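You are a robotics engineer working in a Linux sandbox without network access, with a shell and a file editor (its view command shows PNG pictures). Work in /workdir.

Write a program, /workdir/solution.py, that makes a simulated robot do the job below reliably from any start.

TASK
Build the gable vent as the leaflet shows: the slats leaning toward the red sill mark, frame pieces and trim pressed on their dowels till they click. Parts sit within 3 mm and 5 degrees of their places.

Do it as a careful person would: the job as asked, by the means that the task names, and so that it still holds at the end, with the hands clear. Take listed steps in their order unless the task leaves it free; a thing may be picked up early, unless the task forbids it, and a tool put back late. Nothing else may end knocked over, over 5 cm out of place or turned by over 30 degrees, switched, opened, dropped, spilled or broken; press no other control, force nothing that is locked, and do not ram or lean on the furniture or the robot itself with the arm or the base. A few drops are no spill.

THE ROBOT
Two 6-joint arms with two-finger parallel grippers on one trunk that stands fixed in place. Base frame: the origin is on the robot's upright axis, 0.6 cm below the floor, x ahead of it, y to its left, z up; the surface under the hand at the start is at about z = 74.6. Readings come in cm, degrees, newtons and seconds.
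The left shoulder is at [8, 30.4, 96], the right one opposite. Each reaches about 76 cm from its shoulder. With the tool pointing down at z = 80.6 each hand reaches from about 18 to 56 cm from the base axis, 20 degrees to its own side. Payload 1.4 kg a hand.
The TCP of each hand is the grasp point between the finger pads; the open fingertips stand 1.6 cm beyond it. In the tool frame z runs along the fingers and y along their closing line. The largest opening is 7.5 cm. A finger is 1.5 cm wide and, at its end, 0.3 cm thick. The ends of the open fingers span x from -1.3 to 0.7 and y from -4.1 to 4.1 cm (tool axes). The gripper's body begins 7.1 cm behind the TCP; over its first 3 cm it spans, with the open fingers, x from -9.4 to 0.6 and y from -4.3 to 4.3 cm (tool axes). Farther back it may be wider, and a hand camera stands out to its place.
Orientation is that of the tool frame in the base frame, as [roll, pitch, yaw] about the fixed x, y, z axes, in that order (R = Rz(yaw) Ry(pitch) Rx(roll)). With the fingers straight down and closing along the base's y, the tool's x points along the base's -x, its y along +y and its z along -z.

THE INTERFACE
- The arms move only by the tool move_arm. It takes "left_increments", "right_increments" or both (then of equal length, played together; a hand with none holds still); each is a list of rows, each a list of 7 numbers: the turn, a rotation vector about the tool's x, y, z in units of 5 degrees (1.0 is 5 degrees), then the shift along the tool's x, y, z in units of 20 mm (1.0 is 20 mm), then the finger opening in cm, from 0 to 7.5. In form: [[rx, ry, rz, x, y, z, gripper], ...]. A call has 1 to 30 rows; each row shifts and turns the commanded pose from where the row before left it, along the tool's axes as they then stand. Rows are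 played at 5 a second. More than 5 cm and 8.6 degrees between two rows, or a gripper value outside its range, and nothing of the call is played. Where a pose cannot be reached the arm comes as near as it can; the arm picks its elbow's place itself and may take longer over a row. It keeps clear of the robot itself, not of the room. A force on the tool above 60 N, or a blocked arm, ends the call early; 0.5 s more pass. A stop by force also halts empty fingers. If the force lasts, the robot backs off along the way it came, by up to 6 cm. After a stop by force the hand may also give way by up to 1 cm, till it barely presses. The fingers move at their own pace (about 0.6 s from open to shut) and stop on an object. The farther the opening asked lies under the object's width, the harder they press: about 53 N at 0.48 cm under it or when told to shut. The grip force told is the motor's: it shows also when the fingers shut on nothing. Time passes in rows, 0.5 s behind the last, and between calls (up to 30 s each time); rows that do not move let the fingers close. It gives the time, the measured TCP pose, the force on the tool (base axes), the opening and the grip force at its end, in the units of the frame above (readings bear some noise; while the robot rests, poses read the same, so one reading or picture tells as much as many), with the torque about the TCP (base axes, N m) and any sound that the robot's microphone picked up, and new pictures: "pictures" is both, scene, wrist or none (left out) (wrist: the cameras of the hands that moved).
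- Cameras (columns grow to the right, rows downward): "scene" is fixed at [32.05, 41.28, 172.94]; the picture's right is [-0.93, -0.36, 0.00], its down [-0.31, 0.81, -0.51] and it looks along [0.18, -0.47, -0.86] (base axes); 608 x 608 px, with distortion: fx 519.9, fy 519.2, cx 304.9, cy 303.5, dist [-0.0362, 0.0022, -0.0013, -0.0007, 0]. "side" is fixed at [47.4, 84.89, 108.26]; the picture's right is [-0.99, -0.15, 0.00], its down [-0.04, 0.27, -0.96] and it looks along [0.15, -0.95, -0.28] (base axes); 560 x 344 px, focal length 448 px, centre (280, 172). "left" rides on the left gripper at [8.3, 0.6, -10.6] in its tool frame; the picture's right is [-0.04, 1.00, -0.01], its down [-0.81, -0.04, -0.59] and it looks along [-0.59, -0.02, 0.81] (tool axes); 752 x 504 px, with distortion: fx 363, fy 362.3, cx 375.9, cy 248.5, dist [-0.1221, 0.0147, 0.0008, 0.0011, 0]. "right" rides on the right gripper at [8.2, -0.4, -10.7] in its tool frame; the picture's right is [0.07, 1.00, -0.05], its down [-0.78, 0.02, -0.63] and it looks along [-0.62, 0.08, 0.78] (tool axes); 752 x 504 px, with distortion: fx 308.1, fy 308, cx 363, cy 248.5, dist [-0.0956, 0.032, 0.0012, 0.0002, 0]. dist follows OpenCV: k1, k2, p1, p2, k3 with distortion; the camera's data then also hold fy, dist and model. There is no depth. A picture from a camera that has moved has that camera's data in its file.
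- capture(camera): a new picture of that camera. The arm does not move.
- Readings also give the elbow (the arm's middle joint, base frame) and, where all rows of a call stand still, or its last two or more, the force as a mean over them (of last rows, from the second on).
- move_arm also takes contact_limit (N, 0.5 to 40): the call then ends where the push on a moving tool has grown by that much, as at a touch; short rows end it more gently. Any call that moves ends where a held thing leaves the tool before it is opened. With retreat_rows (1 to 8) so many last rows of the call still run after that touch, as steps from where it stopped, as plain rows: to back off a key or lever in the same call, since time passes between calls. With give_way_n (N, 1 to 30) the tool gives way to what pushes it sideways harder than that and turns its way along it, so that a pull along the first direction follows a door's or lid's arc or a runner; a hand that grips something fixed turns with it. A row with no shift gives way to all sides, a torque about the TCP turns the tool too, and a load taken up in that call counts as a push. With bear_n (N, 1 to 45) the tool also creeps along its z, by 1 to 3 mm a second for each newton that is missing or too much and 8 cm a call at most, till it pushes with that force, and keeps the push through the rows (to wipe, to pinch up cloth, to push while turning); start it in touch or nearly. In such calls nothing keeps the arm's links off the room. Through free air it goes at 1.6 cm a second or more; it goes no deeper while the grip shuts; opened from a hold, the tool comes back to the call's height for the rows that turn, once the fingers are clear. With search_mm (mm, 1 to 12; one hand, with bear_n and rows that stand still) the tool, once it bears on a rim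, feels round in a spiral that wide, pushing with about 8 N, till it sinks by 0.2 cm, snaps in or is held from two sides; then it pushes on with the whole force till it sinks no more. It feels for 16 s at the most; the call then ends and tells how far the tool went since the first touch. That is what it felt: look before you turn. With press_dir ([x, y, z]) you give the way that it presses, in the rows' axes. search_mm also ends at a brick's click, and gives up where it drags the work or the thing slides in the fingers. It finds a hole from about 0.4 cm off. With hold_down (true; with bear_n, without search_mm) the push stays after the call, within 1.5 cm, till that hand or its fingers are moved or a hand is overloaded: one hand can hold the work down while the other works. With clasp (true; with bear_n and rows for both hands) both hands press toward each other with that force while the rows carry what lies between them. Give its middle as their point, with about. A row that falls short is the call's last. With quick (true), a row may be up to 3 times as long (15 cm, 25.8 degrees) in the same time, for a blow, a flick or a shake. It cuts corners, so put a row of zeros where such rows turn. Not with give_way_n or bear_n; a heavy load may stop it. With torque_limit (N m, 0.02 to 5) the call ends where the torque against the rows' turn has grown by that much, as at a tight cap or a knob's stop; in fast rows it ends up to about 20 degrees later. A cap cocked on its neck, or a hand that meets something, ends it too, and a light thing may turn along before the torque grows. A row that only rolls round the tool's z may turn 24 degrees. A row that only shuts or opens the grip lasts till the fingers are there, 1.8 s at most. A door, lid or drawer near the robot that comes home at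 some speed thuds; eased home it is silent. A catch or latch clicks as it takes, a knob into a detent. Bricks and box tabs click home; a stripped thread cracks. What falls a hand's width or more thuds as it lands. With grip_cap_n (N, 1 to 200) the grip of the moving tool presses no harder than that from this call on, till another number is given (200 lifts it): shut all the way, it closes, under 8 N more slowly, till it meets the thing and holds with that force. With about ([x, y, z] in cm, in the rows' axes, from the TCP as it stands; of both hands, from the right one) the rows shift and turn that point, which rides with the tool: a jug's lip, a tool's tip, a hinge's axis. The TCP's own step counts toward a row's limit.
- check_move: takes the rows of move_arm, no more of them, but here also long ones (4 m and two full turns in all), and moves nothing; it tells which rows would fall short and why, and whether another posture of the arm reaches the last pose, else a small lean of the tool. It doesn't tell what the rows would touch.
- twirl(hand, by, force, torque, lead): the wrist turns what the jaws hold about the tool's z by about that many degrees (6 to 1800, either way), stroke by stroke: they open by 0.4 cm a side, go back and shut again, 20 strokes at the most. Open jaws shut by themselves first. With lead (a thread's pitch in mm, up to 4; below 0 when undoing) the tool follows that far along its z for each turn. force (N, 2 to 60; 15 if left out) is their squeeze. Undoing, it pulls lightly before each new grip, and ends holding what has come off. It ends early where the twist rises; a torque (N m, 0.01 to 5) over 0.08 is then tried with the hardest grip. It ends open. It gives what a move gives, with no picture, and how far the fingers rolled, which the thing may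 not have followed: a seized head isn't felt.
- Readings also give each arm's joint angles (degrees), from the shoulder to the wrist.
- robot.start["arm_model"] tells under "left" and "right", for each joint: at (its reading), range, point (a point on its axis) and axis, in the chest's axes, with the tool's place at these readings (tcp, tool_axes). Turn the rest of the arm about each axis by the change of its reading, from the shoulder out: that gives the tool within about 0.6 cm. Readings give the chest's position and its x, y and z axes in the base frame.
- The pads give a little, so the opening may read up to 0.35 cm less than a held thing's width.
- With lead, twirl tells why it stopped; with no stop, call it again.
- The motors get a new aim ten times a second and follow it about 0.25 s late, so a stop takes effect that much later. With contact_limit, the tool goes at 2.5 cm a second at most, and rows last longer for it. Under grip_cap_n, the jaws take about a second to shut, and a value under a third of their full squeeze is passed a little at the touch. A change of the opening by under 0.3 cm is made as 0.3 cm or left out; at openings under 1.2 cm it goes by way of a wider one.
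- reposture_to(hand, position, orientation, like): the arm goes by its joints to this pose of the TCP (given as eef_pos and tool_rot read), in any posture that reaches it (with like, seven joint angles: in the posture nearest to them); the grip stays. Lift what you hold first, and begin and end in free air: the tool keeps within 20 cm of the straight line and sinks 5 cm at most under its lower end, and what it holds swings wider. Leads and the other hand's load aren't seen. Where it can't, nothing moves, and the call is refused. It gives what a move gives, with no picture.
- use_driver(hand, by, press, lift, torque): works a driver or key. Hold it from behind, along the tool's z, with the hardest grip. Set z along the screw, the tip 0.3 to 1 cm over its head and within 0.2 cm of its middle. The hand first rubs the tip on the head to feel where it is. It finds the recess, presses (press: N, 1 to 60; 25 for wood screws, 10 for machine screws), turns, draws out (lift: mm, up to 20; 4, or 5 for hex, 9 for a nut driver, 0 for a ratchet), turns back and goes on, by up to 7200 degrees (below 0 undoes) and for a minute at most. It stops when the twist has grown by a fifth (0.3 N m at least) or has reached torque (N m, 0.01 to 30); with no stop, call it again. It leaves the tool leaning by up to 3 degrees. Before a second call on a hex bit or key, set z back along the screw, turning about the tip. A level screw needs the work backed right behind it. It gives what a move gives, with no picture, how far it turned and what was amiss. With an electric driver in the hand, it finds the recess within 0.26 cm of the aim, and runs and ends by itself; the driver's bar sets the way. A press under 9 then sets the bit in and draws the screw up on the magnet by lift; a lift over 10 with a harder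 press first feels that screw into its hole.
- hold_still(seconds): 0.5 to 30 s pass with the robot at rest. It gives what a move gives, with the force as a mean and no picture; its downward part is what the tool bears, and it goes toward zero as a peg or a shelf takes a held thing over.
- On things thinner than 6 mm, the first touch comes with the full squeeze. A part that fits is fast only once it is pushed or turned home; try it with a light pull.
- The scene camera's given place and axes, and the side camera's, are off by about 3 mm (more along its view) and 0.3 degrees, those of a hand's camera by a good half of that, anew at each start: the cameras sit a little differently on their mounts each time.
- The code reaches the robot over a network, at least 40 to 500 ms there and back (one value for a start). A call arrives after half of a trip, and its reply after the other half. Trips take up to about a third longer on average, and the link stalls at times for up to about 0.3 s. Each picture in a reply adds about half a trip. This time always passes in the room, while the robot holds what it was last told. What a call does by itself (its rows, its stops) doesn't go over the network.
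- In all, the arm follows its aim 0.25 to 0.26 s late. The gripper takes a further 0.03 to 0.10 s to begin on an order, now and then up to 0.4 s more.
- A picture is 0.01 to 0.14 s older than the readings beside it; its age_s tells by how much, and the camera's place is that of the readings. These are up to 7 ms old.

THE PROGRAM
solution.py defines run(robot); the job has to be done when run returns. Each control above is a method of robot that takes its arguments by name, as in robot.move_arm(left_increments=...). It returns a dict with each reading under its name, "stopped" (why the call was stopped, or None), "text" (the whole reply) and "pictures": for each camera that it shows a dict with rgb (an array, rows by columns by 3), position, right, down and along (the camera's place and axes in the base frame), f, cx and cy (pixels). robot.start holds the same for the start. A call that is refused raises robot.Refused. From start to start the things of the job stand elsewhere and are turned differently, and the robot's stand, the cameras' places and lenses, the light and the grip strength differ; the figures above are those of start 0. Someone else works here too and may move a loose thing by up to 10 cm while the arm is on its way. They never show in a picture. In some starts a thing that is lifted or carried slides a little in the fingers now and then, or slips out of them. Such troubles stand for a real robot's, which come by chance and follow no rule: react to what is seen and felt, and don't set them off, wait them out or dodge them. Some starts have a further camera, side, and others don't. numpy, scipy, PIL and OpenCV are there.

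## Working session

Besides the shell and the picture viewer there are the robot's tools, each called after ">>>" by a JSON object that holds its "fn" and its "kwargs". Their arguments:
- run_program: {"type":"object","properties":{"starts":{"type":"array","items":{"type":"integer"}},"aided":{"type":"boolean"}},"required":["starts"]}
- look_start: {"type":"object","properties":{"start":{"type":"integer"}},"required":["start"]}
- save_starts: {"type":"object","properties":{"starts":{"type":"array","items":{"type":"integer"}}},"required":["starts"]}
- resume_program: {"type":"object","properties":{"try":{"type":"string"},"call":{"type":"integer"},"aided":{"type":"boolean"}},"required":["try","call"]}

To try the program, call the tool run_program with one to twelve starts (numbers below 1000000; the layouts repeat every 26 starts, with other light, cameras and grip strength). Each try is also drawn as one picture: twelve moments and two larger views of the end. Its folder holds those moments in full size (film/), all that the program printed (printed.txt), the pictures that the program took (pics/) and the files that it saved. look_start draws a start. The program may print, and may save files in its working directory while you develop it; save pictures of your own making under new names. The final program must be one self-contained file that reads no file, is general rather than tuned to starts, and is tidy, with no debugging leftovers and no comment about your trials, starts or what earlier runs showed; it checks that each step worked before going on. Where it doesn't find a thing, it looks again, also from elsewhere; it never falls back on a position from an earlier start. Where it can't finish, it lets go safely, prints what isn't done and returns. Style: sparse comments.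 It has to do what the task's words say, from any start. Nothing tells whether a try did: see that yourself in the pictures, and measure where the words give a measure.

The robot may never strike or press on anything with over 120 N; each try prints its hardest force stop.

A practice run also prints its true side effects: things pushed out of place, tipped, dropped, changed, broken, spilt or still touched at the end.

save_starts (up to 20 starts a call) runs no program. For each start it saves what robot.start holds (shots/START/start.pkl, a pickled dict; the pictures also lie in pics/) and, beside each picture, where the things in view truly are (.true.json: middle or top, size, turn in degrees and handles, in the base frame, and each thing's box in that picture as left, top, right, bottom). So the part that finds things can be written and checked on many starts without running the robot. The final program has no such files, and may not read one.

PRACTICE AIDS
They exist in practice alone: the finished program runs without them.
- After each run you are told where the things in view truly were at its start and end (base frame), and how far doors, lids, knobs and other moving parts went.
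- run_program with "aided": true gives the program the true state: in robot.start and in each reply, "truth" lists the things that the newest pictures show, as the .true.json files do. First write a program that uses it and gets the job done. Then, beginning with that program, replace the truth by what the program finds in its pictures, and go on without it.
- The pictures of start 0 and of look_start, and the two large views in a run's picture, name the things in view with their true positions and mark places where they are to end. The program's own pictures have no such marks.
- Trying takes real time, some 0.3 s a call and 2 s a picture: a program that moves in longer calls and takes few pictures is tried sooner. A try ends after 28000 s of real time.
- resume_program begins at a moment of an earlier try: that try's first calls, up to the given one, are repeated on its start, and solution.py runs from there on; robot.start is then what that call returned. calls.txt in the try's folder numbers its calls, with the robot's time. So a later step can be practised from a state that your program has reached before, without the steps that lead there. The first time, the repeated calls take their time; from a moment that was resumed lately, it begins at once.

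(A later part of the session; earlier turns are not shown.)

>>> {"fn": "run_program", "kwargs": {"starts": [79,57,67,54,55,60,64,65,70,77], "aided": true}}

```text
start 79: the program ran to its end; ended at 1580 s after 844 calls; force stops 0; side effects: none; picture: runs/033_start79/film.png
truly, at the start (base frame, cm): screened back frame middle [56.8, 0.7, 75.0], turned -88.0 degrees; cedar slat middle [38.3, -25.8, 77.4], turned 82.0 degrees; cedar slat middle [41.7, -27.2, 77.4], turned 82.0 degrees; cedar slat middle [45.3, -27.7, 77.4], turned 82.0 degrees; cedar slat middle [48.9, -28.3, 77.4], turned 82.0 degrees; cedar slat middle [51.2, -28.5, 77.4], turned 82.0 degrees; left jamb middle [43.3, 27.5, 77.7], turned 96.0 degrees; right jamb middle [41.7, 19.3, 77.7], turned 107.0 degrees; frame rail middle [57.5, -30.7, 77.7], turned 93.0 degrees; frame rail middle [67.0, -26.5, 75.8], turned 37.0 degrees; long trim middle [48.8, 42.8, 75.6], turned -74.0 degrees; long trim middle [45.0, 34.5, 75.6], turned 99.0 degrees; short trim middle [40.4, -42.6, 75.6], turned -157.0 degrees; short trim middle [67.8, -38.3, 75.2], turned 73.0 degrees; slat board middle [50.5, -33.2, 76.3], turned -98.0 degrees; jamb board middle [46.6, 32.3, 76.3], turned -73.0 degrees
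truly, at the end (base frame, cm): screened back frame middle [41.6, -2.8, 75.0], turned -16.0 degrees; cedar slat middle [43.9, 5.2, 77.4], turned -16.0 degrees; cedar slat middle [42.7, 1.2, 77.4], turned -16.0 degrees; cedar slat middle [41.6, -2.8, 77.4], turned 164.0 degrees; cedar slat middle [40.5, -6.7, 77.4], turned 164.0 degrees; cedar slat middle [39.3, -10.6, 77.4], turned 164.0 degrees; left jamb middle [33.7, -0.5, 78.0], turned -16.0 degrees; right jamb middle [49.5, -5.0, 78.0], turned -16.0 degrees; frame rail middle [44.9, 8.8, 78.0], turned 164.0 degrees; frame rail middle [38.3, -14.3, 78.0], turned 164.0 degrees; long trim middle [49.8, -5.1, 80.7], turned 164.0 degrees; long trim middle [33.4, -0.4, 80.7], turned -16.0 degrees; short trim middle [44.9, 8.8, 80.7], turned -16.0 degrees; short trim middle [38.3, -14.3, 80.7], turned 164.0 degrees; slat board middle [46.2, -32.4, 76.3], turned -99.0 degrees; jamb board middle [46.7, 32.3, 76.3], turned -72.0 degrees

start 57: the program ran to its end; ended at 1601 s after 882 calls; force stops 0; side effects: none; picture: runs/033_start57/film.png
truly, at the start (base frame, cm): screened back frame middle [59.4, -7.3, 75.7], turned -79.0 degrees; cedar slat middle [37.6, -29.0, 78.1], turned 73.0 degrees; cedar slat middle [41.1, -30.0, 78.1], turned 73.0 degrees; cedar slat middle [44.6, -31.1, 78.1], turned 73.0 degrees; cedar slat middle [48.1, -32.1, 78.1], turned 73.0 degrees; cedar slat middle [51.6, -33.2, 78.1], turned 73.0 degrees; left jamb middle [50.6, 13.8, 78.4], turned 88.0 degrees; right jamb middle [47.6, 21.2, 78.4], turned -103.0 degrees; frame rail middle [55.0, -33.0, 78.4], turned 73.0 degrees; frame rail middle [65.4, -26.2, 76.2], turned -146.0 degrees; long trim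 middle [51.9, 34.9, 76.3], turned 75.0 degrees; long trim middle [50.4, 28.8, 76.3], turned 80.0 degrees; short trim middle [43.2, -47.8, 76.3], turned 148.0 degrees; short trim middle [56.1, -49.3, 76.3], turned -49.0 degrees; jamb board middle [50.3, 25.3, 77.0], turned -100.0 degrees; slat board middle [49.0, -37.2, 77.0], turned -107.0 degrees
truly, at the end (base frame, cm): screened back frame middle [42.4, -3.7, 75.7], turned -14.0 degrees; cedar slat middle [44.4, 4.4, 78.1], turned -14.0 degrees; cedar slat middle [43.3, 0.4, 78.1], turned -14.0 degrees; cedar slat middle [42.3, -3.6, 78.1], turned -14.0 degrees; cedar slat middle [41.3, -7.7, 78.1], turned -14.0 degrees; cedar slat middle [40.5, -11.7, 78.1], turned 166.0 degrees; left jamb middle [34.3, -1.7, 78.7], turned -14.0 degrees; right jamb middle [50.4, -5.7, 78.7], turned -14.0 degrees; frame rail middle [45.2, 8.0, 78.7], turned -14.0 degrees; frame rail middle [39.5, -15.3, 78.7], turned -14.0 degrees; long trim middle [50.7, -5.7, 81.4], turned -14.0 degrees; long trim middle [34.0, -1.6, 81.4], turned -14.0 degrees; short trim middle [45.2, 8.0, 81.4], turned 166.0 degrees; short trim middle [39.5, -15.3, 81.4], turned -14.0 degrees; jamb board middle [48.6, 27.7, 77.0], turned -105.0 degrees; slat board middle [49.0, -37.4, 77.0], turned -107.0 degrees

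start 67: the program ran to its end; ended at 1254 s after 752 calls; force stops 0; side effects: none; picture: runs/033_start67/film.png
truly, at the start (base frame, cm): screened back frame middle [61.4, -8.8, 75.8], turned 179.0 degrees; cedar slat middle [41.0, -36.1, 78.2], turned 92.0 degrees; cedar slat middle [44.8, -36.0, 78.2], turned 92.0 degrees; cedar slat middle [48.5, -35.9, 78.2], turned 92.0 degrees; cedar slat middle [52.2, -37.7, 78.2], turned 91.0 degrees; cedar slat middle [56.0, -35.7, 78.2], turned 92.0 degrees; left jamb middle [49.4, 12.5, 78.6], turned -89.0 degrees; right jamb middle [50.1, 20.4, 78.6], turned 96.0 degrees; frame rail middle [61.4, -33.9, 78.6], turned 102.0 degrees; frame rail middle [68.9, -33.8, 78.6], turned -104.0 degrees; long trim middle [58.7, 37.5, 76.4], turned -68.0 degrees; long trim middle [47.1, 27.2, 76.4], turned -93.0 degrees; short trim middle [48.1, -49.9, 76.4], turned 179.0 degrees; short trim middle [71.5, -49.1, 76.3], turned 162.0 degrees; slat board middle [54.7, -40.5, 77.2], turned -89.0 degrees; jamb board middle [51.5, 24.8, 77.2], turned -90.0 degrees
truly, at the end (base frame, cm): screened back frame middle [43.7, -8.2, 75.8], turned 1.0 degrees; cedar slat middle [43.6, 0.3, 78.2], turned -179.0 degrees; cedar slat middle [43.6, -3.9, 78.2], turned -179.0 degrees; cedar slat middle [43.6, -8.2, 78.3], turned 1.0 degrees; cedar slat middle [43.8, -12.4, 78.2], turned 1.0 degrees; cedar slat middle [44.0, -16.6, 78.2], turned 1.0 degrees; left jamb middle [35.2, -8.4, 78.9], turned 1.0 degrees; right jamb middle [52.1, -8.0, 78.9], turned 1.0 degrees; frame rail middle [43.4, 4.1, 78.9], turned 2.0 degrees; frame rail middle [44.0, -20.4, 78.9], turned 1.0 degrees; long trim middle [35.0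, -8.4, 81.6], turned -179.0 degrees; long trim middle [52.4, -8.0, 81.6], turned -179.0 degrees; short trim middle [43.4, 4.1, 81.6], turned -179.0 degrees; short trim middle [44.0, -20.4, 81.6], turned -179.0 degrees; slat board middle [55.0, -40.5, 77.2], turned -89.0 degrees

start 54: the program ran to its end; ended at 1388 s after 586 calls; force stops 0; side effects: none; picture: runs/033_start54/film.png
truly, at the start (base frame, cm): screened back frame middle [50.3, 6.9, 76.0], turned -6.0 degrees; cedar slat middle [34.6, -23.8, 78.2], turned 98.0 degrees; cedar slat middle [38.1, -23.3, 78.2], turned 98.0 degrees; cedar slat middle [41.6, -22.8, 78.2], turned -82.0 degrees; cedar slat middle [45.1, -22.4, 78.2], turned 98.0 degrees; cedar slat middle [48.5, -21.9, 78.2], turned 98.0 degrees; left jamb middle [31.7, 32.6, 76.9], turned -158.0 degrees; right jamb middle [37.2, 26.8, 78.6], turned 97.0 degrees; frame rail middle [51.9, -21.6, 78.6], turned 94.0 degrees; frame rail middle [56.6, -19.5, 78.6], turned 98.0 degrees; long trim middle [40.2, 45.8, 76.5], turned 88.0 degrees; long trim middle [38.2, 39.6, 76.5], turned 91.0 degrees; short trim middle [38.7, -39.3, 76.5], turned 38.0 degrees; short trim middle [68.4, -32.5, 76.1], turned -177.0 degrees; slat board middle [47.9, -26.5, 77.2], turned -82.0 degrees; jamb board middle [38.8, 36.3, 77.2], turned -89.0 degrees
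truly, at the end (base frame, cm): screened back frame middle [40.6, 4.6, 76.0], turned 163.0 degrees; cedar slat middle [34.6, -23.8, 78.2], turned 98.0 degrees; cedar slat middle [38.1, -23.3, 78.2], turned 98.0 degrees; cedar slat middle [41.6, -22.8, 78.2], turned -82.0 degrees; cedar slat middle [45.1, -22.4, 78.2], turned 98.0 degrees; cedar slat middle [48.5, -21.9, 78.2], turned 98.0 degrees; left jamb middle [32.9, 6.9, 78.8], turned -17.0 degrees; right jamb middle [37.2, 26.8, 78.6], turned 97.0 degrees; frame rail middle [51.9, -21.6, 78.6], turned 94.0 degrees; frame rail middle [56.6, -19.5, 78.6], turned 98.0 degrees; long trim middle [40.2, 45.8, 76.5], turned 88.0 degrees; long trim middle [38.2, 39.6, 76.5], turned 91.0 degrees; short trim middle [38.7, -39.3, 76.5], turned 38.0 degrees; short trim middle [68.4, -32.5, 76.1], turned -177.0 degrees; jamb board middle [38.8, 36.3, 77.2], turned -89.0 degrees; slat board middle [47.9, -26.5, 77.2], turned -82.0 degrees

start 55: the program ran to its end; ended at 1525 s after 779 calls; force stops 0; side effects: none; picture: runs/033_start55/film.png
truly, at the start (base frame, cm): screened back frame middle [52.3, -11.6, 75.1], turned -169.0 degrees; cedar slat middle [32.8, -38.2, 77.3], turned 96.0 degrees; cedar slat middle [36.3, -37.8, 77.3], turned 96.0 degrees; cedar slat middle [39.8, -37.4, 77.3], turned 96.0 degrees; cedar slat middle [43.3, -37.1, 77.3], turned 96.0 degrees; cedar slat middle [46.8, -36.7, 77.3], turned 96.0 degrees; left jamb middle [29.5, 11.0, 75.9], turned -96.0 degrees; right jamb middle [48.2, 13.9, 75.9], turned -111.0 degrees; frame rail middle [50.6, -37.2, 77.6], turned 103.0 degrees; frame rail middle [54.8, -37.6, 77.6], turned -75.0 degrees; long trim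 middle [50.8, 32.5, 75.6], turned 82.0 degrees; long trim middle [46.4, 25.3, 75.6], turned 81.0 degrees; short trim middle [36.3, -53.5, 75.6], turned 113.0 degrees; short trim middle [54.0, -50.3, 75.6], turned -173.0 degrees; slat board middle [45.9, -41.3, 76.3], turned -84.0 degrees; jamb board middle [45.7, 23.3, 76.3], turned -95.0 degrees
truly, at the end (base frame, cm): screened back frame middle [42.0, -9.1, 75.1], turned -27.0 degrees; cedar slat middle [45.6, -2.0, 77.3], turned 153.0 degrees; cedar slat middle [43.8, -5.5, 77.3], turned 153.0 degrees; cedar slat middle [41.9, -9.0, 77.3], turned 153.0 degrees; cedar slat middle [40.2, -12.6, 77.3], turned 153.0 degrees; cedar slat middle [38.4, -16.2, 77.3], turned -27.0 degrees; left jamb middle [34.9, -5.5, 77.9], turned -27.0 degrees; right jamb middle [49.1, -12.7, 77.9], turned -27.0 degrees; frame rail middle [36.7, -19.4, 77.9], turned 153.0 degrees; frame rail middle [47.2, 1.2, 77.9], turned -27.0 degrees; long trim middle [49.3, -12.8, 80.5], turned -27.0 degrees; long trim middle [34.7, -5.4, 80.5], turned 153.0 degrees; short trim middle [47.2, 1.2, 80.5], turned -27.0 degrees; short trim middle [36.7, -19.4, 80.5], turned 153.0 degrees; slat board middle [45.8, -41.3, 76.3], turned -84.0 degrees

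start 60: the program ran to its end; ended at 1217 s after 693 calls; force stops 0; side effects: none; picture: runs/033_start60/film.png
truly, at the start (base frame, cm): screened back frame middle [58.8, -9.8, 75.8], turned -97.0 degrees; cedar slat middle [28.3, -33.1, 78.2], turned 90.0 degrees; cedar slat middle [32.1, -33.1, 78.2], turned 90.0 degrees; cedar slat middle [35.9, -33.2, 78.2], turned 90.0 degrees; cedar slat middle [39.6, -33.2, 78.2], turned 90.0 degrees; cedar slat middle [43.4, -33.2, 78.2], turned 90.0 degrees; left jamb middle [48.7, 15.3, 78.6], turned -82.0 degrees; right jamb middle [48.4, 23.0, 78.6], turned -85.0 degrees; frame rail middle [59.3, -33.4, 77.7], turned 90.0 degrees; frame rail middle [51.2, -32.6, 76.6], turned 59.0 degrees; long trim middle [48.6, 36.0, 76.4], turned 93.0 degrees; long trim middle [48.3, 29.4, 76.4], turned -86.0 degrees; short trim middle [35.2, -51.2, 76.4], turned 29.0 degrees; short trim middle [46.3, -48.3, 76.4], turned -96.0 degrees; slat board middle [42.0, -38.0, 77.2], turned -90.0 degrees; jamb board middle [49.7, 25.3, 77.2], turned -87.0 degrees
truly, at the end (base frame, cm): screened back frame middle [42.7, -8.9, 75.8], turned -98.0 degrees; cedar slat middle [51.2, -10.0, 78.3], turned -98.0 degrees; cedar slat middle [47.0, -9.5, 78.3], turned -98.0 degrees; cedar slat middle [42.8, -8.8, 78.3], turned -98.0 degrees; cedar slat middle [38.5, -8.3, 78.3], turned -98.0 degrees; cedar slat middle [34.3, -7.7, 78.3], turned -98.0 degrees; left jamb middle [43.9, -0.4, 78.9], turned -98.0 degrees; right jamb middle [41.5, -17.3, 78.9], turned -98.0 degrees; frame rail middle [55.0, -10.6, 78.9], turned -98.0 degrees; frame rail middle [30.5, -7.1, 78.9], turned 82.0 degrees; long trim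 middle [41.5, -17.6, 81.6], turned 82.0 degrees; long trim middle [44.0, -0.1, 81.6], turned -98.0 degrees; short trim middle [55.0, -10.6, 81.6], turned -98.0 degrees; short trim middle [30.5, -7.1, 81.6], turned -98.0 degrees; slat board middle [41.9, -38.0, 77.2], turned -91.0 degrees

start 64: the program ran to its end; ended at 1289 s after 733 calls; force stops 0; side effects: none; picture: runs/033_start64/film.png
truly, at the start (base frame, cm): screened back frame middle [57.0, 0.3, 74.5], turned -81.0 degrees; cedar slat middle [29.7, -25.8, 76.9], turned 90.0 degrees; cedar slat middle [33.3, -25.8, 76.9], turned 90.0 degrees; cedar slat middle [37.0, -25.8, 76.9], turned 90.0 degrees; cedar slat middle [40.7, -25.9, 76.9], turned 90.0 degrees; cedar slat middle [44.3, -25.9, 76.9], turned 90.0 degrees; left jamb middle [51.2, 25.2, 77.2], turned 87.0 degrees; right jamb middle [44.5, 19.6, 77.2], turned 93.0 degrees; frame rail middle [60.4, -23.2, 75.1], turned 14.0 degrees; frame rail middle [56.6, -16.3, 74.9], turned -179.0 degrees; long trim middle [46.9, 40.4, 75.0], turned 93.0 degrees; long trim middle [46.5, 31.6, 75.0], turned -85.0 degrees; short trim middle [34.7, -42.8, 75.0], turned -154.0 degrees; short trim middle [47.5, -41.1, 75.0], turned 42.0 degrees; slat board middle [42.9, -30.5, 75.8], turned -91.0 degrees; jamb board middle [51.9, 28.8, 75.8], turned -93.0 degrees
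truly, at the end (base frame, cm): screened back frame middle [37.1, -0.2, 74.5], turned -16.0 degrees; cedar slat middle [39.6, 7.7, 76.9], turned 164.0 degrees; cedar slat middle [38.3, 3.8, 76.9], turned 164.0 degrees; cedar slat middle [37.2, -0.2, 76.9], turned 164.0 degrees; cedar slat middle [35.9, -4.2, 76.9], turned 164.0 degrees; cedar slat middle [34.8, -8.2, 76.9], turned -16.0 degrees; left jamb middle [29.1, 2.1, 77.5], turned -16.0 degrees; right jamb middle [45.1, -2.6, 77.5], turned -17.0 degrees; frame rail middle [40.5, 11.4, 77.5], turned -16.0 degrees; frame rail middle [33.7, -11.8, 77.5], turned 164.0 degrees; long trim middle [45.4, -2.6, 80.2], turned 163.0 degrees; long trim middle [28.9, 2.2, 80.2], turned 164.0 degrees; short trim middle [40.5, 11.4, 80.2], turned 164.0 degrees; short trim middle [33.7, -11.8, 80.2], turned -16.0 degrees; slat board middle [43.2, -32.0, 75.8], turned -88.0 degrees

start 65: the program ran to its end; ended at 1168 s after 688 calls; force stops 0; side effects: none; picture: runs/033_start65/film.png
truly, at the start (base frame, cm): screened back frame middle [56.6, -13.7, 74.9], turned -96.0 degrees; cedar slat middle [28.1, -32.2, 77.3], turned 83.0 degrees; cedar slat middle [31.7, -32.6, 77.3], turned 83.0 degrees; cedar slat middle [35.3, -33.1, 77.3], turned 82.0 degrees; cedar slat middle [38.9, -33.6, 77.3], turned 83.0 degrees; cedar slat middle [42.5, -34.0, 77.3], turned 83.0 degrees; left jamb middle [41.9, 8.6, 77.6], turned -119.0 degrees; right jamb middle [47.4, 15.4, 77.6], turned 79.0 degrees; frame rail middle [48.6, -34.3, 77.6], turned 85.0 degrees; frame rail middle [52.7, -36.7, 77.6], turned 78.0 degrees; long trim middle [55.1, 32.8, 75.5], turned 86.0 degrees; long trim middle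 [46.6, 23.2, 75.5], turned -114.0 degrees; short trim middle [30.8, -49.7, 75.5], turned -88.0 degrees; short trim middle [48.0, -51.2, 75.5], turned 81.0 degrees; slat board middle [40.6, -38.4, 76.2], turned -97.0 degrees; jamb board middle [48.0, 20.6, 76.2], turned -95.0 degrees
truly, at the end (base frame, cm): screened back frame middle [42.7, -10.4, 74.9], turned -103.0 degrees; cedar slat middle [50.8, -12.2, 77.3], turned 77.0 degrees; cedar slat middle [46.7, -11.4, 77.3], turned -103.0 degrees; cedar slat middle [42.8, -10.3, 77.3], turned -103.0 degrees; cedar slat middle [38.8, -9.4, 77.3], turned 77.0 degrees; cedar slat middle [34.8, -8.6, 77.3], turned -103.0 degrees; left jamb middle [44.6, -2.4, 77.9], turned -103.0 degrees; right jamb middle [40.8, -18.4, 77.9], turned -103.0 degrees; frame rail middle [54.3, -13.1, 77.9], turned -103.0 degrees; frame rail middle [31.1, -7.7, 77.9], turned -103.0 degrees; long trim middle [40.8, -18.7, 80.5], turned 77.0 degrees; long trim middle [44.7, -2.1, 80.5], turned -103.0 degrees; short trim middle [31.1, -7.7, 80.5], turned 77.0 degrees; short trim middle [54.3, -13.1, 80.5], turned -103.0 degrees; slat board middle [40.6, -38.4, 76.2], turned -97.0 degrees

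start 70: the program ran to its end; ended at 1543 s after 923 calls; force stops 0; side effects: none; picture: runs/033_start70/film.png
truly, at the start (base frame, cm): screened back frame middle [53.1, 2.8, 75.6], turned -98.0 degrees; cedar slat middle [34.5, -24.4, 78.0], turned 94.0 degrees; cedar slat middle [38.2, -24.2, 78.0], turned 94.0 degrees; cedar slat middle [42.0, -23.9, 78.0], turned 94.0 degrees; cedar slat middle [45.8, -23.7, 78.0], turned 94.0 degrees; cedar slat middle [49.6, -23.4, 78.0], turned 94.0 degrees; left jamb middle [43.6, 24.8, 78.4], turned 90.0 degrees; right jamb middle [44.4, 29.1, 78.4], turned 87.0 degrees; frame rail middle [54.5, -25.1, 78.4], turned 83.0 degrees; frame rail middle [61.0, -23.1, 78.4], turned 92.0 degrees; long trim middle [46.1, 44.6, 76.1], turned 83.0 degrees; long trim middle [44.7, 36.6, 76.1], turned 85.0 degrees; short trim middle [47.7, -40.0, 76.1], turned -2.0 degrees; short trim middle [60.3, -39.0, 76.1], turned 78.0 degrees; jamb board middle [45.4, 33.9, 76.9], turned -97.0 degrees; slat board middle [48.5, -28.3, 76.9], turned -86.0 degrees
truly, at the end (base frame, cm): screened back frame middle [39.1, 3.8, 75.6], turned -9.0 degrees; cedar slat middle [40.5, 12.2, 78.0], turned 171.0 degrees; cedar slat middle [39.9, 8.0, 78.0], turned -9.0 degrees; cedar slat middle [39.2, 3.8, 78.0], turned 171.0 degrees; cedar slat middle [38.5, -0.5, 78.0], turned -9.0 degrees; cedar slat middle [37.6, -4.7, 78.0], turned 171.0 degrees; left jamb middle [30.6, 5.2, 78.7], turned -9.0 degrees; right jamb middle [47.5, 2.4, 78.7], turned -9.0 degrees; frame rail middle [41.1, 16.1, 78.7], turned 171.0 degrees; frame rail middle [37.1, -8.5, 78.7], turned 171.0 degrees; long trim middle [47.8, 2.3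, 81.4], turned 171.0 degrees; long trim middle [30.3, 5.2, 81.4], turned -9.0 degrees; short trim middle [41.1, 16.1, 81.4], turned -9.0 degrees; short trim middle [37.1, -8.5, 81.4], turned 171.0 degrees; jamb board middle [45.3, 34.0, 76.9], turned -97.0 degrees; slat board middle [48.9, -28.7, 76.9], turned -85.0 degrees

start 77: the program ran to its end; ended at 1614 s after 848 calls; force stops 0; side effects: none; picture: runs/033_start77/film.png
truly, at the start (base frame, cm): screened back frame middle [52.2, -3.2, 74.7], turned -99.0 degrees; cedar slat middle [22.6, -31.4, 77.0], turned 90.0 degrees; cedar slat middle [26.3, -31.4, 77.0], turned 90.0 degrees; cedar slat middle [29.9, -31.4, 77.0], turned 90.0 degrees; cedar slat middle [33.5, -31.3, 77.0], turned 90.0 degrees; cedar slat middle [37.2, -31.3, 77.0], turned 90.0 degrees; left jamb middle [41.0, 25.0, 77.4], turned 97.0 degrees; right jamb middle [43.5, 13.7, 77.1], turned -77.0 degrees; frame rail middle [41.5, -33.1, 77.4], turned 78.0 degrees; frame rail middle [53.9, -25.2, 75.2], turned 33.0 degrees; long trim middle [39.9, 39.9, 75.2], turned 94.0 degrees; long trim middle [39.6, 31.9, 75.2], turned 93.0 degrees; short trim middle [29.0, -48.5, 75.2], turned -41.0 degrees; short trim middle [54.3, -45.9, 74.9], turned 46.0 degrees; slat board middle [35.9, -35.9, 76.0], turned -90.0 degrees; jamb board middle [39.6, 29.5, 76.0], turned -95.0 degrees
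truly, at the end (base frame, cm): screened back frame middle [34.5, -5.8, 74.7], turned -2.0 degrees; cedar slat middle [34.2, -14.0, 77.0], turned -2.0 degrees; cedar slat middle [34.5, -9.9, 77.0], turned 178.0 degrees; cedar slat middle [34.6, -5.8, 77.0], turned 178.0 degrees; cedar slat middle [34.7, -1.7, 77.0], turned 178.0 degrees; cedar slat middle [34.9, 2.5, 77.0], turned 178.0 degrees; left jamb middle [26.3, -5.5, 77.7], turned -2.0 degrees; right jamb middle [42.8, -6.1, 77.7], turned -2.0 degrees; frame rail middle [35.0, 6.2, 77.7], turned -2.0 degrees; frame rail middle [34.1, -17.8, 77.7], turned 178.0 degrees; long trim middle [43.1, -6.1, 80.3], turned -2.0 degrees; long trim middle [26.0, -5.5, 80.3], turned -2.0 degrees; short trim middle [35.0, 6.2, 80.3], turned -2.0 degrees; short trim middle [34.1, -17.8, 80.3], turned 178.0 degrees; slat board middle [35.8, -35.9, 76.0], turned -90.0 degrees; jamb board middle [39.6, 29.5, 76.0], turned -95.0 degrees
```

```bash
cd /workdir; ./lb; grep -c adrift runs/033*/log.txt
```

```text
== 033_start54 40:su<l15(41,5,-17)<l18<r11..pp
  126 no way to press the left jamb |(41,5,-16)pp
  167 no way to press the left jamb |(41,5,-16)pp
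  209 no way to press the left jamb |(41,5,-16)pp
  250 no way to press the left jamb |(41,5,-16)pp
  292 no way to press the left jamb |(41,5,-16)pp
  333 no way to press the left jamb |(41,5,-16)pp
  374 no way to press the left jamb |(41,5,-16)pp
  418 no way to press the left jamb |(41,5,-16)ppM(41,5,-16)ppM(41,5,-16)ppM(41,5,-16)ppM
  584 PRINT Stopping: no way to press the left jamb |
  586 PRINT Not done: left jamb, right jamb, head rail, sill rail, slat 5, slat 4, slat 3, slat 2, slat 1, left trim, right trim, head trim, sill trim | END586
== 033_start55 42:su<r5(42,-9,-27)<l11<r7
  85 the left arm was stopped: row 1 (row 1: the arm can't take that pose from this posture; short by 0.0 cm and 4.0 degrees) |(42,-9,-27)..p! 134:rija<l17<r9.!. 200:hera<r4...p! 272:sira<r3..!. 316:sl5<r3.. 361:sl4<r3.. 403:sl3<r3.. 450:sl2<r3.. 493:sl1<r6.. 532:letr<l5..p! 583:ritr<l24<r14..p! 659:hetr<r5...p! 726:sitr<r6..p! BUILT END779
== 033_start57 40:su<r6
  44 the frame isn't where it should be |f<r8ffff<r5(43,-4,-14)<l3..p! 171:rija<r14..p! 228:hera<r7..........p! 359:sira<r19<l10...p! 439:sl5<r3.. 479:sl4<r3... 533:sl3<r3.. 575:sl2<r3.. 620:sl1<r7.. 662:letr<l4..p! 711:ritr<l17....p! 785:hetr<r10..p! 834:sitr<r7..p! BUILT END882
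== 033_start60 40:su<r5(43,-9,-98)<l4..p! 107:rija<l11..p! 161:hera<r7...p! 222:sira<r15<l9...p! 295:sl5<r3.. 337:sl4<r3.. 382:sl3<r3.. 426:sl2<r3.. 473:sl1<r6.. 515:letr<l6..p! 566:ritr<l14.!. 603:hetr<r5.!. 640:sitr<r4..p! BUILT END693
== 033_start64 40:su<l5(37,-0,-16)<l3..p! 133:rija<l4..p! 187:hera<r13<l7..!. 248:sira<r16<l7...p! 325:sl5<r3.. 365:sl4<r3.. 408:sl3<r3.. 451:sl2<r3.. 492:sl1<r6.. 532:letr<l4..p! 581:ritr<l5..p! 630:hetr<r5..p! 683:sitr<r4..p! BUILT END733
== 033_start65 40:su<r5(43,-10,-103)<l4..p! 108:rija<r9..p! 165:hera<r4...p! 224:sira<r3...p! 281:sl5<r3.. 320:sl4<r3.. 374:sl3<r3.. 417:sl2<r3.. 457:sl1<r6.. 504:letr<l6..!. 545:ritr<l13..!. 598:hetr<r5.!. 638:sitr<r4..p! BUILT END688
== 033_start67 42:su<r24<r5(44,-8,1)<r10..p! 123:rija<l12..p! 179:hera<r7
  190 the fingers didn't get round the rail |(44,-8,1)<r9...p! 265:sira<r10...p! 327:sl5<r3.. 372:sl4<r3.. 413:sl3<r3.t. 454:sl2<r4.. 497:sl1<r7.. 541:letr<l6..p! 590:ritr<l15...p! 650:hetr<r6..p! 699:sitr<r19..p! BUILT END752
== 033_start70 40:su<l5f(39,4,-9)<l3..p! 135:rija<l4...p! 203:hera<r15<l9...p! 279:sira<r6...p! 341:sl5<r3... 399:sl4<r3.. 440:sl3<r3.. 487:sl2<r3.. 525:sl1<r7.. 570:letr<l4..p! 620:ritr<l4..p! 667:hetr<r19
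  683 no way to hand the short trim over |(39,4,-9)
  697 no way to hand the short trim over |vf(39,4,-9)<r19
  736 no way to hand the short trim over |(39,4,-9)
  751 no way to hand the short trim over |vf(39,4,-9)<r20.....p! 871:sitr<r9..p! BUILT END923
== 033_start77 40:su<r8(35,-6,-2)<l2..p! 137:rija<r6
  145 the right jamb slipped out of the fingers |f(35,-6,-2)<l14<r8....p! 248:hera<r4..!. 291:sira<r19<l14..!. 361:sl5<r3.. 401:sl4<r3.. 446:sl3<r3.. 492:sl2<r3.. 539:sl1<r7.. 580:letr<l4..p! 637:ritr<l7..p! 699:hetr<r5...p! 761:sitr<r5
  766 the short trim isn't where it should be |f(35,-6,-2)<r6...p! BUILT END848
== 033_start79 40:su<l9(41,-2,-13)<l2
  65 the left jamb slipped out of the fingers |f(41,-3,-13)<l2..p! 133:rija<l12<r16..p! 209:hera<r6...p! 266:sira<r19<l10...p! 346:sl5<r3.. 386:sl4<r3.. 429:sl3<r3.. 470:sl2<r5.. 512:sl1<r6.. 551:letr<l4..p! 604:ritr<l25<r14..p! 673:hetr<r6..p! 725:sitr
  725 no grasp on a short trim |(42,-3,-16)
  751 no grasp on a short trim |f(42,-3,-16)<r27<l12..p! BUILT END844
runs/033_start54/log.txt:2
runs/033_start55/log.txt:4
runs/033_start57/log.txt:3
runs/033_start60/log.txt:1
runs/033_start64/log.txt:0
runs/033_start65/log.txt:0
runs/033_start67/log.txt:2
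runs/033_start70/log.txt:2
runs/033_start77/log.txt:0
runs/033_start79/log.txt:4
```

```bash
cd /workdir; head -6 runs/033_start54/log.txt | cut -c1-150; grep " sz" runs/033*/log.txt | cut -c1-230; ls runs/033_start54/ov | head -8 | tr '\n' ' '; ls runs/033_start54/pics | head -8| tr '\n' ' '; ./ov 033 54 2 0.9 004s 007l 011r 006s 009l 013r
```

```text
  0 survey 
  4  see s  
  6  see s fr67/52 
  9  see l fr67/317 
 13  see r fr72/291 
 17  see l fr78/190 
runs/033_start54/log.txt: 40 sz-0.000 off[ 0.05  0.33 -0.55] edge[ 1.    0.07 24.3 ] fr46(0.0,180/0) bo62 bo53 le79(0.4,110/90) ri74 ra82 ra77 sl82 sl82 sl82 sl81 sl80 lo81 lo80 sh85 sh69
runs/033_start55/log.txt: 42 sz+0.001 off[-0.12  0.29 -0.14] edge[ 1.   -0.01 24.  ] fr78 bo55 bo44 le78(0.5,123/90) ri82 ra80 ra81 sl79 sl75 sl78 sl78 sl72 lo83 lo82 sh73 sh72
runs/033_start57/log.txt: 40 sz-0.002 off[ 0.16  0.45 -0.12] edge[ 1.   -0.01 29.7 ] fr75 bo44 bo41 le76 ri73 ra80 ra78 sl84 sl83 sl83 sl83 sl78 lo86 lo83 sh83 sh72
runs/033_start60/log.txt: 40 sz-0.001 off[ 0.26 -0.06 -0.31] edge[ 1.   -0.07 25.2 ] fr55 bo61 bo51 le79 ri74 ra82 ra79 sl82 sl78 sl78 sl74 sl74 lo83 lo77 sh82 sh80
runs/033_start64/log.txt: 40 sz-0.004 off[-0.13 -0.18  0.16] edge[ 1.   -0.01 24.3 ] fr81 bo51 bo45 le78 ri80 ra65 ra71 sl74 sl73 sl72 sl68 sl59 lo81 lo83 sh80 sh67
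runs/033_start65/log.txt: 40 sz-0.002 off[0.09 0.18 0.01] edge[ 1.   -0.09 24.3 ] fr71 bo57 bo31(2.6,0/0) le73 ri73 ra86 ra84 sl81 sl79 sl77 sl77 sl69 lo75 lo64 sh86 sh83
runs/033_start67/log.txt: 42 sz-0.002 off[ 0.09  0.14 -0.13] edge[ 1.    0.01 33.  ] fr81 bo47(65.4,1/0) bo44 le74 ri68 ra80 ra71 sl86 sl84 sl81 sl79 sl76 lo88 lo81 sh77 sh71
runs/033_start70/log.txt: 40 sz-0.000 off[ 0.05 -0.05 -0.2 ] edge[ 1.    0.06 26.4 ] fr74 bo52 bo51 le77 ri73 ra84 ra83 sl84 sl83 sl83 sl83 sl76 lo84 lo86 sh85 sh83
runs/033_start77/log.txt: 40 sz-0.000 off[-0.07 -0.04 -0.13] edge[ 1.   -0.05 18.  ] fr45 bo48 bo52 le77 ri75 ra85 ra77 sl85 sl85 sl86 sl85 sl82 lo84 lo74 sh77 sh81
runs/033_start79/log.txt: 40 sz-0.001 off[ 0.1  -0.02 -0.11] edge[ 1.    0.08 27.3 ] fr74 bo54 bo50 le78 ri79 ra79 ra79 sl83 sl81 sl87 sl79 sl76 lo85 lo83 sh77 sh78
004s.jpg 006s.jpg 009l.jpg 013r.jpg 017l.jpg 020l.jpg 023l.jpg 026l.jpg 000_left.json 000_left.png 000_right.json 000_right.png 000_scene.json 000_scene.png 000_side.json 000_side.png no 007l
no 011r
```

View /workdir/v/m.png

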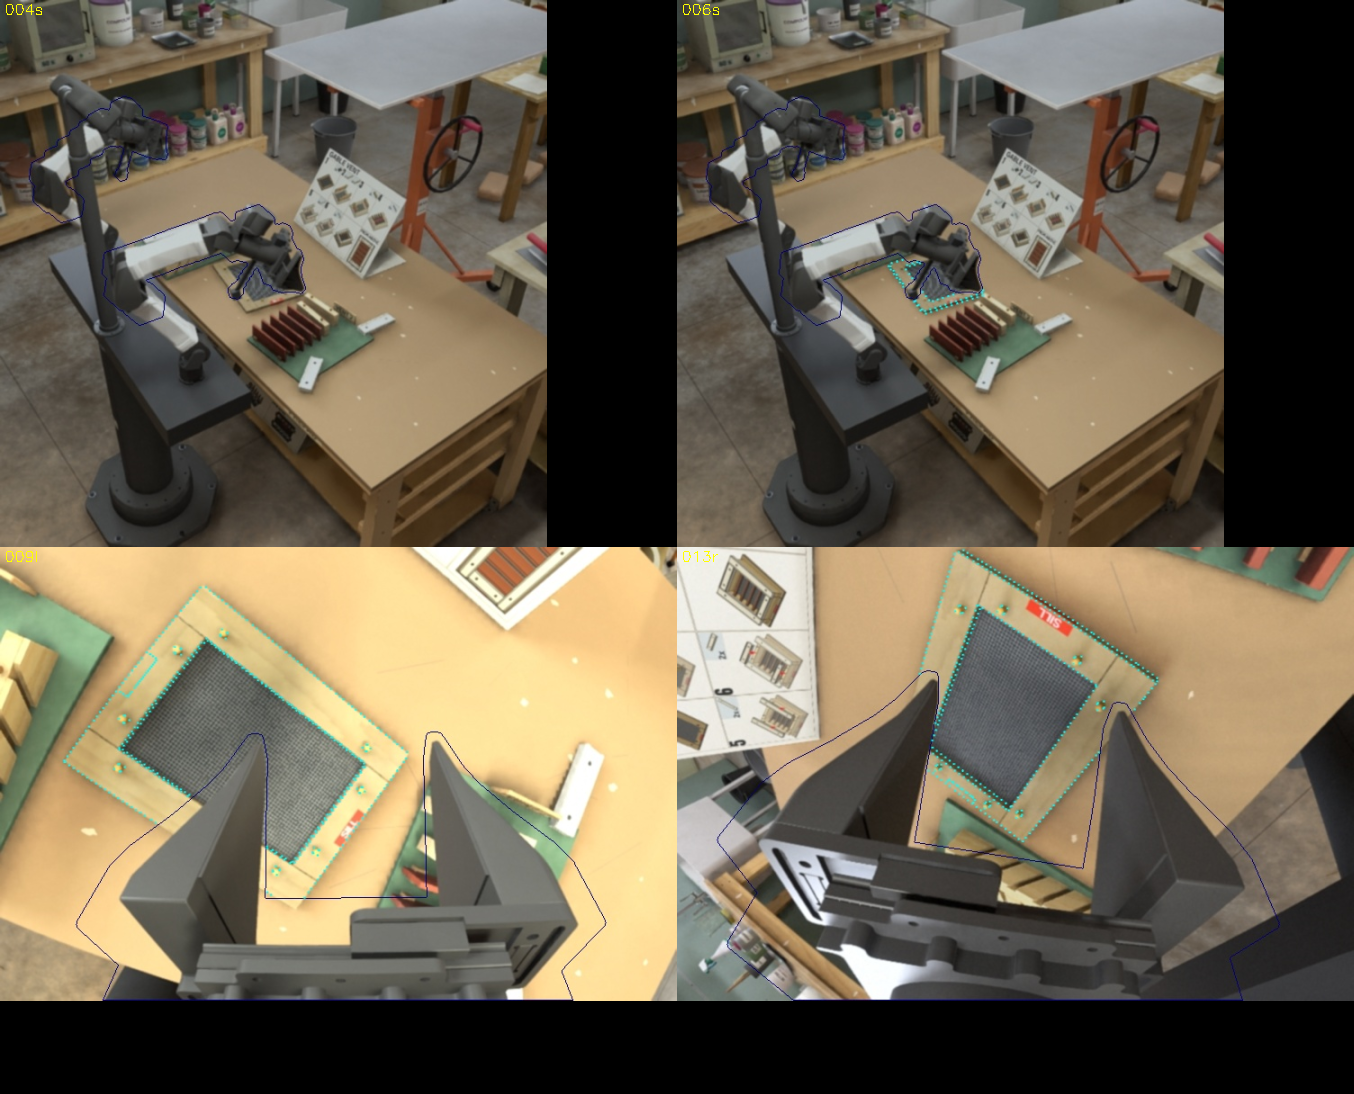

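```bash
cd /workdir && wc -l src/* && ls
```

```text
   178 src/a_geometry.py
   188 src/b_shapes.py
   262 src/c_vision.py
   238 src/d_arm.py
   195 src/e_world.py
   231 src/f_finding.py
   503 src/g_plan.py
   133 src/h_motion.py
   116 src/i_survey.py
   419 src/j_job.py
  2463 total
__pycache__
ba.pkl
ba.py
bm.py
build.py
bv.py
cam.py
ck.py
cm.py
col.npy
col.py
dev.py
dv.py
ed.py
em.py
em2.py
em3.py
fm.py
fr.py
gw.py
hook.py
hv.py
inj.py
kin.py
lay.py
lb
lf.py
lg
lib.py
mont.py
ov
pics
pk.py
reg.pkl
reg.py
resume.txt
rp.py
runs
sd.py
sg.py
shots
smoke.py
solution.py
src
start0
sv.py
svc.py
t1.py
t2.py
t3.py
t4.py
t_a.py
t_b.py
t_data.py
t_f.py
t_fric.py
t_r.py
t_r2.py
t_s.py
tr.py
tt.py
v
wr.py
xr.py
```

```bash
cd /workdir && cat src/i_survey.py
```

```text
# ---------------------------------------------------------------- keeping track of the things

SLANTS = unit(np.array([(-1, 0, 1.5), (0, 1, 1.5), (0, -1, 1.5), (1, 0, 1.5)]))
SEEN = 0.43
SEARCHES = [(["frame"], 0.5), (["board"], 0.3), (["left jamb", "right jamb"], 0.56), (["slat"], 0.56), (["long trim"], 0.56),
            (["rail"], 0.56), (["short trim"], 0.56)]


def evidence(bodies, views):
    return sum((view.met.get(body, 0) for view in views for body in bodies), np.zeros((2, 2)))


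def gone(bodies, views):
    met = evidence(bodies, views)
    return met[0, 1] > 25 and agreement(met) < SEEN


class Surveyor(Rig):
    surveyed = False

    def tour(self, points, count):
        """Pictures of points from all sides, so many by each free hand."""
        normals, points = np.tile(SLANTS, (len(points), 1)), np.repeat(points, len(SLANTS), 0)
        views, seen, free = [], np.zeros(len(points)), [arm for arm in self.arms.values() if not arm.held]
        for arm in free:
            own = points[:, 1] * SIDE[arm.side] > (points[:, 1] * SIDE[arm.side]).max() - 130 / len(free)
            for _ in range(count):
                seen[own] = self.watch(arm, points[own], normals[own], 15, seen[own])
                views += self.look(arm.side)
            self.park(arm)
        return views

    def find_frame(self):
        world = self.world
        for attempt in range(6):
            for view in self.tour(self.table_points(), 1) if attempt > 3 else self.look("scene"):
                Finder(world, [view]).find(["frame"], 0.42)
            if world.frame.local is not None:
                return
            for arm in self.arms.values():
                self.travel(arm, arm.rest + (RANDOM.uniform(-35, 35), 0, 0, 0, 0, 0))
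        raise Mishap("the frame is nowhere to be seen")

    def table_points(self):
        return grid(range(26, 75, 8), range(-64, 65, 8), [self.world.table + 2])

    def mistrust(self, place):
        """Allows that the loose things round a place have been nudged."""
        for body in self.world.known(self.world.frame):
            if body.parent is None and norm((body.middle - place)[:2]) < 45:
                body.doubt((0, 0, 2), (0.7, 0.7, 0), np.eye(4))

    def survey(self, near=None):
        """Looks round a place, and over the whole table if that isn't enough, for all that has no place or has left it."""
        world, views = self.world, []
        self.park()
        if world.frame.local is None:
            self.find_frame()
            views += self.look("scene") + self.tour(apply(world.frame.pose, world.frame.shape.dowels * 1.3), 1)
            world.balance_colours(views)
        else:
            views += self.look("scene")
        if near is not None:
            self.mistrust(near)
            views += self.tour(near * (1, 1, 0) + grid((-10, 0, 10), (-10, 0, 10), [world.table + 2]), 2)
            self.take_stock(views)
        for again in (False, True):
            if near is None and not again or any(body.local is None for body in (world.frame, *world.parts)):
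                self.take_stock(views[:3] + self.tour(self.table_points(), 4))
        self.surveyed = True

    def trace_frame(self, views):
        frame, moves = self.world.frame, grid(*[range(-12, 13, 4)] * 2, range(-30, 31, 15))
        starts = shift(moves * (1, 1, 0)) @ frame.pose @ turn("z", moves[:, 2])
        return self.world.trace(views, frame, starts, 0.52, (0.1, 0.1, 5), (1.5, 1.5, 0.1))

    def take_stock(self, views):
        world, frame = self.world, self.world.frame
        world.balance_colours(views)
        if frame.local is not None and len(world.stack(frame)) > 1 and gone(world.stack(frame), views):
            if not any(self.trace_frame([view]) for view in views[:4]):
                raise Mishap("the vent isn't where it was")
        for body in world.known():
            loose = not body.fixed and not isinstance(body.parent, Arm) and len(world.stack(body)) == 1
            double = any(other.kind == body.kind and norm(other.middle - body.middle) < 0.6 for other in world.known(body))
            if loose and (double or gone([body], views)):
                body.forget()
        finder = Finder(world, views)
        world.study(views)
        for slanted in (False, True):
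            for kinds, least in SEARCHES:
                if finder.find(kinds, least - 0.08 * slanted, slanted):
                    world.study(views)
        for body in world.known():
            world.set_right(views, body)
        if frame.local is None:
            raise Mishap("the frame is nowhere to be seen")
        if world.edge is None:
            world.edge = finder.table_edge()
        world.farthest = max(world.farthest, *(apply(b.pose, b.shape.hull)[:, 0].max() + 2 for b in world.known()))

    def confirm(self, body, *cameras):
        views = self.look(*cameras, focus=body)
        grade = agreement(evidence([body], views))
        if isinstance(body.parent, Arm) and grade < SEEN + 0.08:
            hand, slips = body.parent.pose, grid((-3, -1.5, 0, 1.5, 3), range(-45, 46, 15), (0, 1.2))
            starts = hand @ shift(slips * Z) @ turn("y", slips[:, 1]) @ body.local @ shift(slips[:, :1] * Y)
            if self.world.trace(views, body, starts, max(grade + 0.14, SEEN + 0.04), (1.5, 6, 1.5), (0.6, 0.15, 0.6), hand):
                views = self.look(*cameras, focus=body)
        if agreement(evidence([body], views)) < SEEN:
            raise Mishap(f"the {body.kind} isn't where it should be", body.middle)
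        if self.world.set_right(views, body):
            raise Mishap(f"the {body.kind} is the other way up", body.middle)
        return views
```

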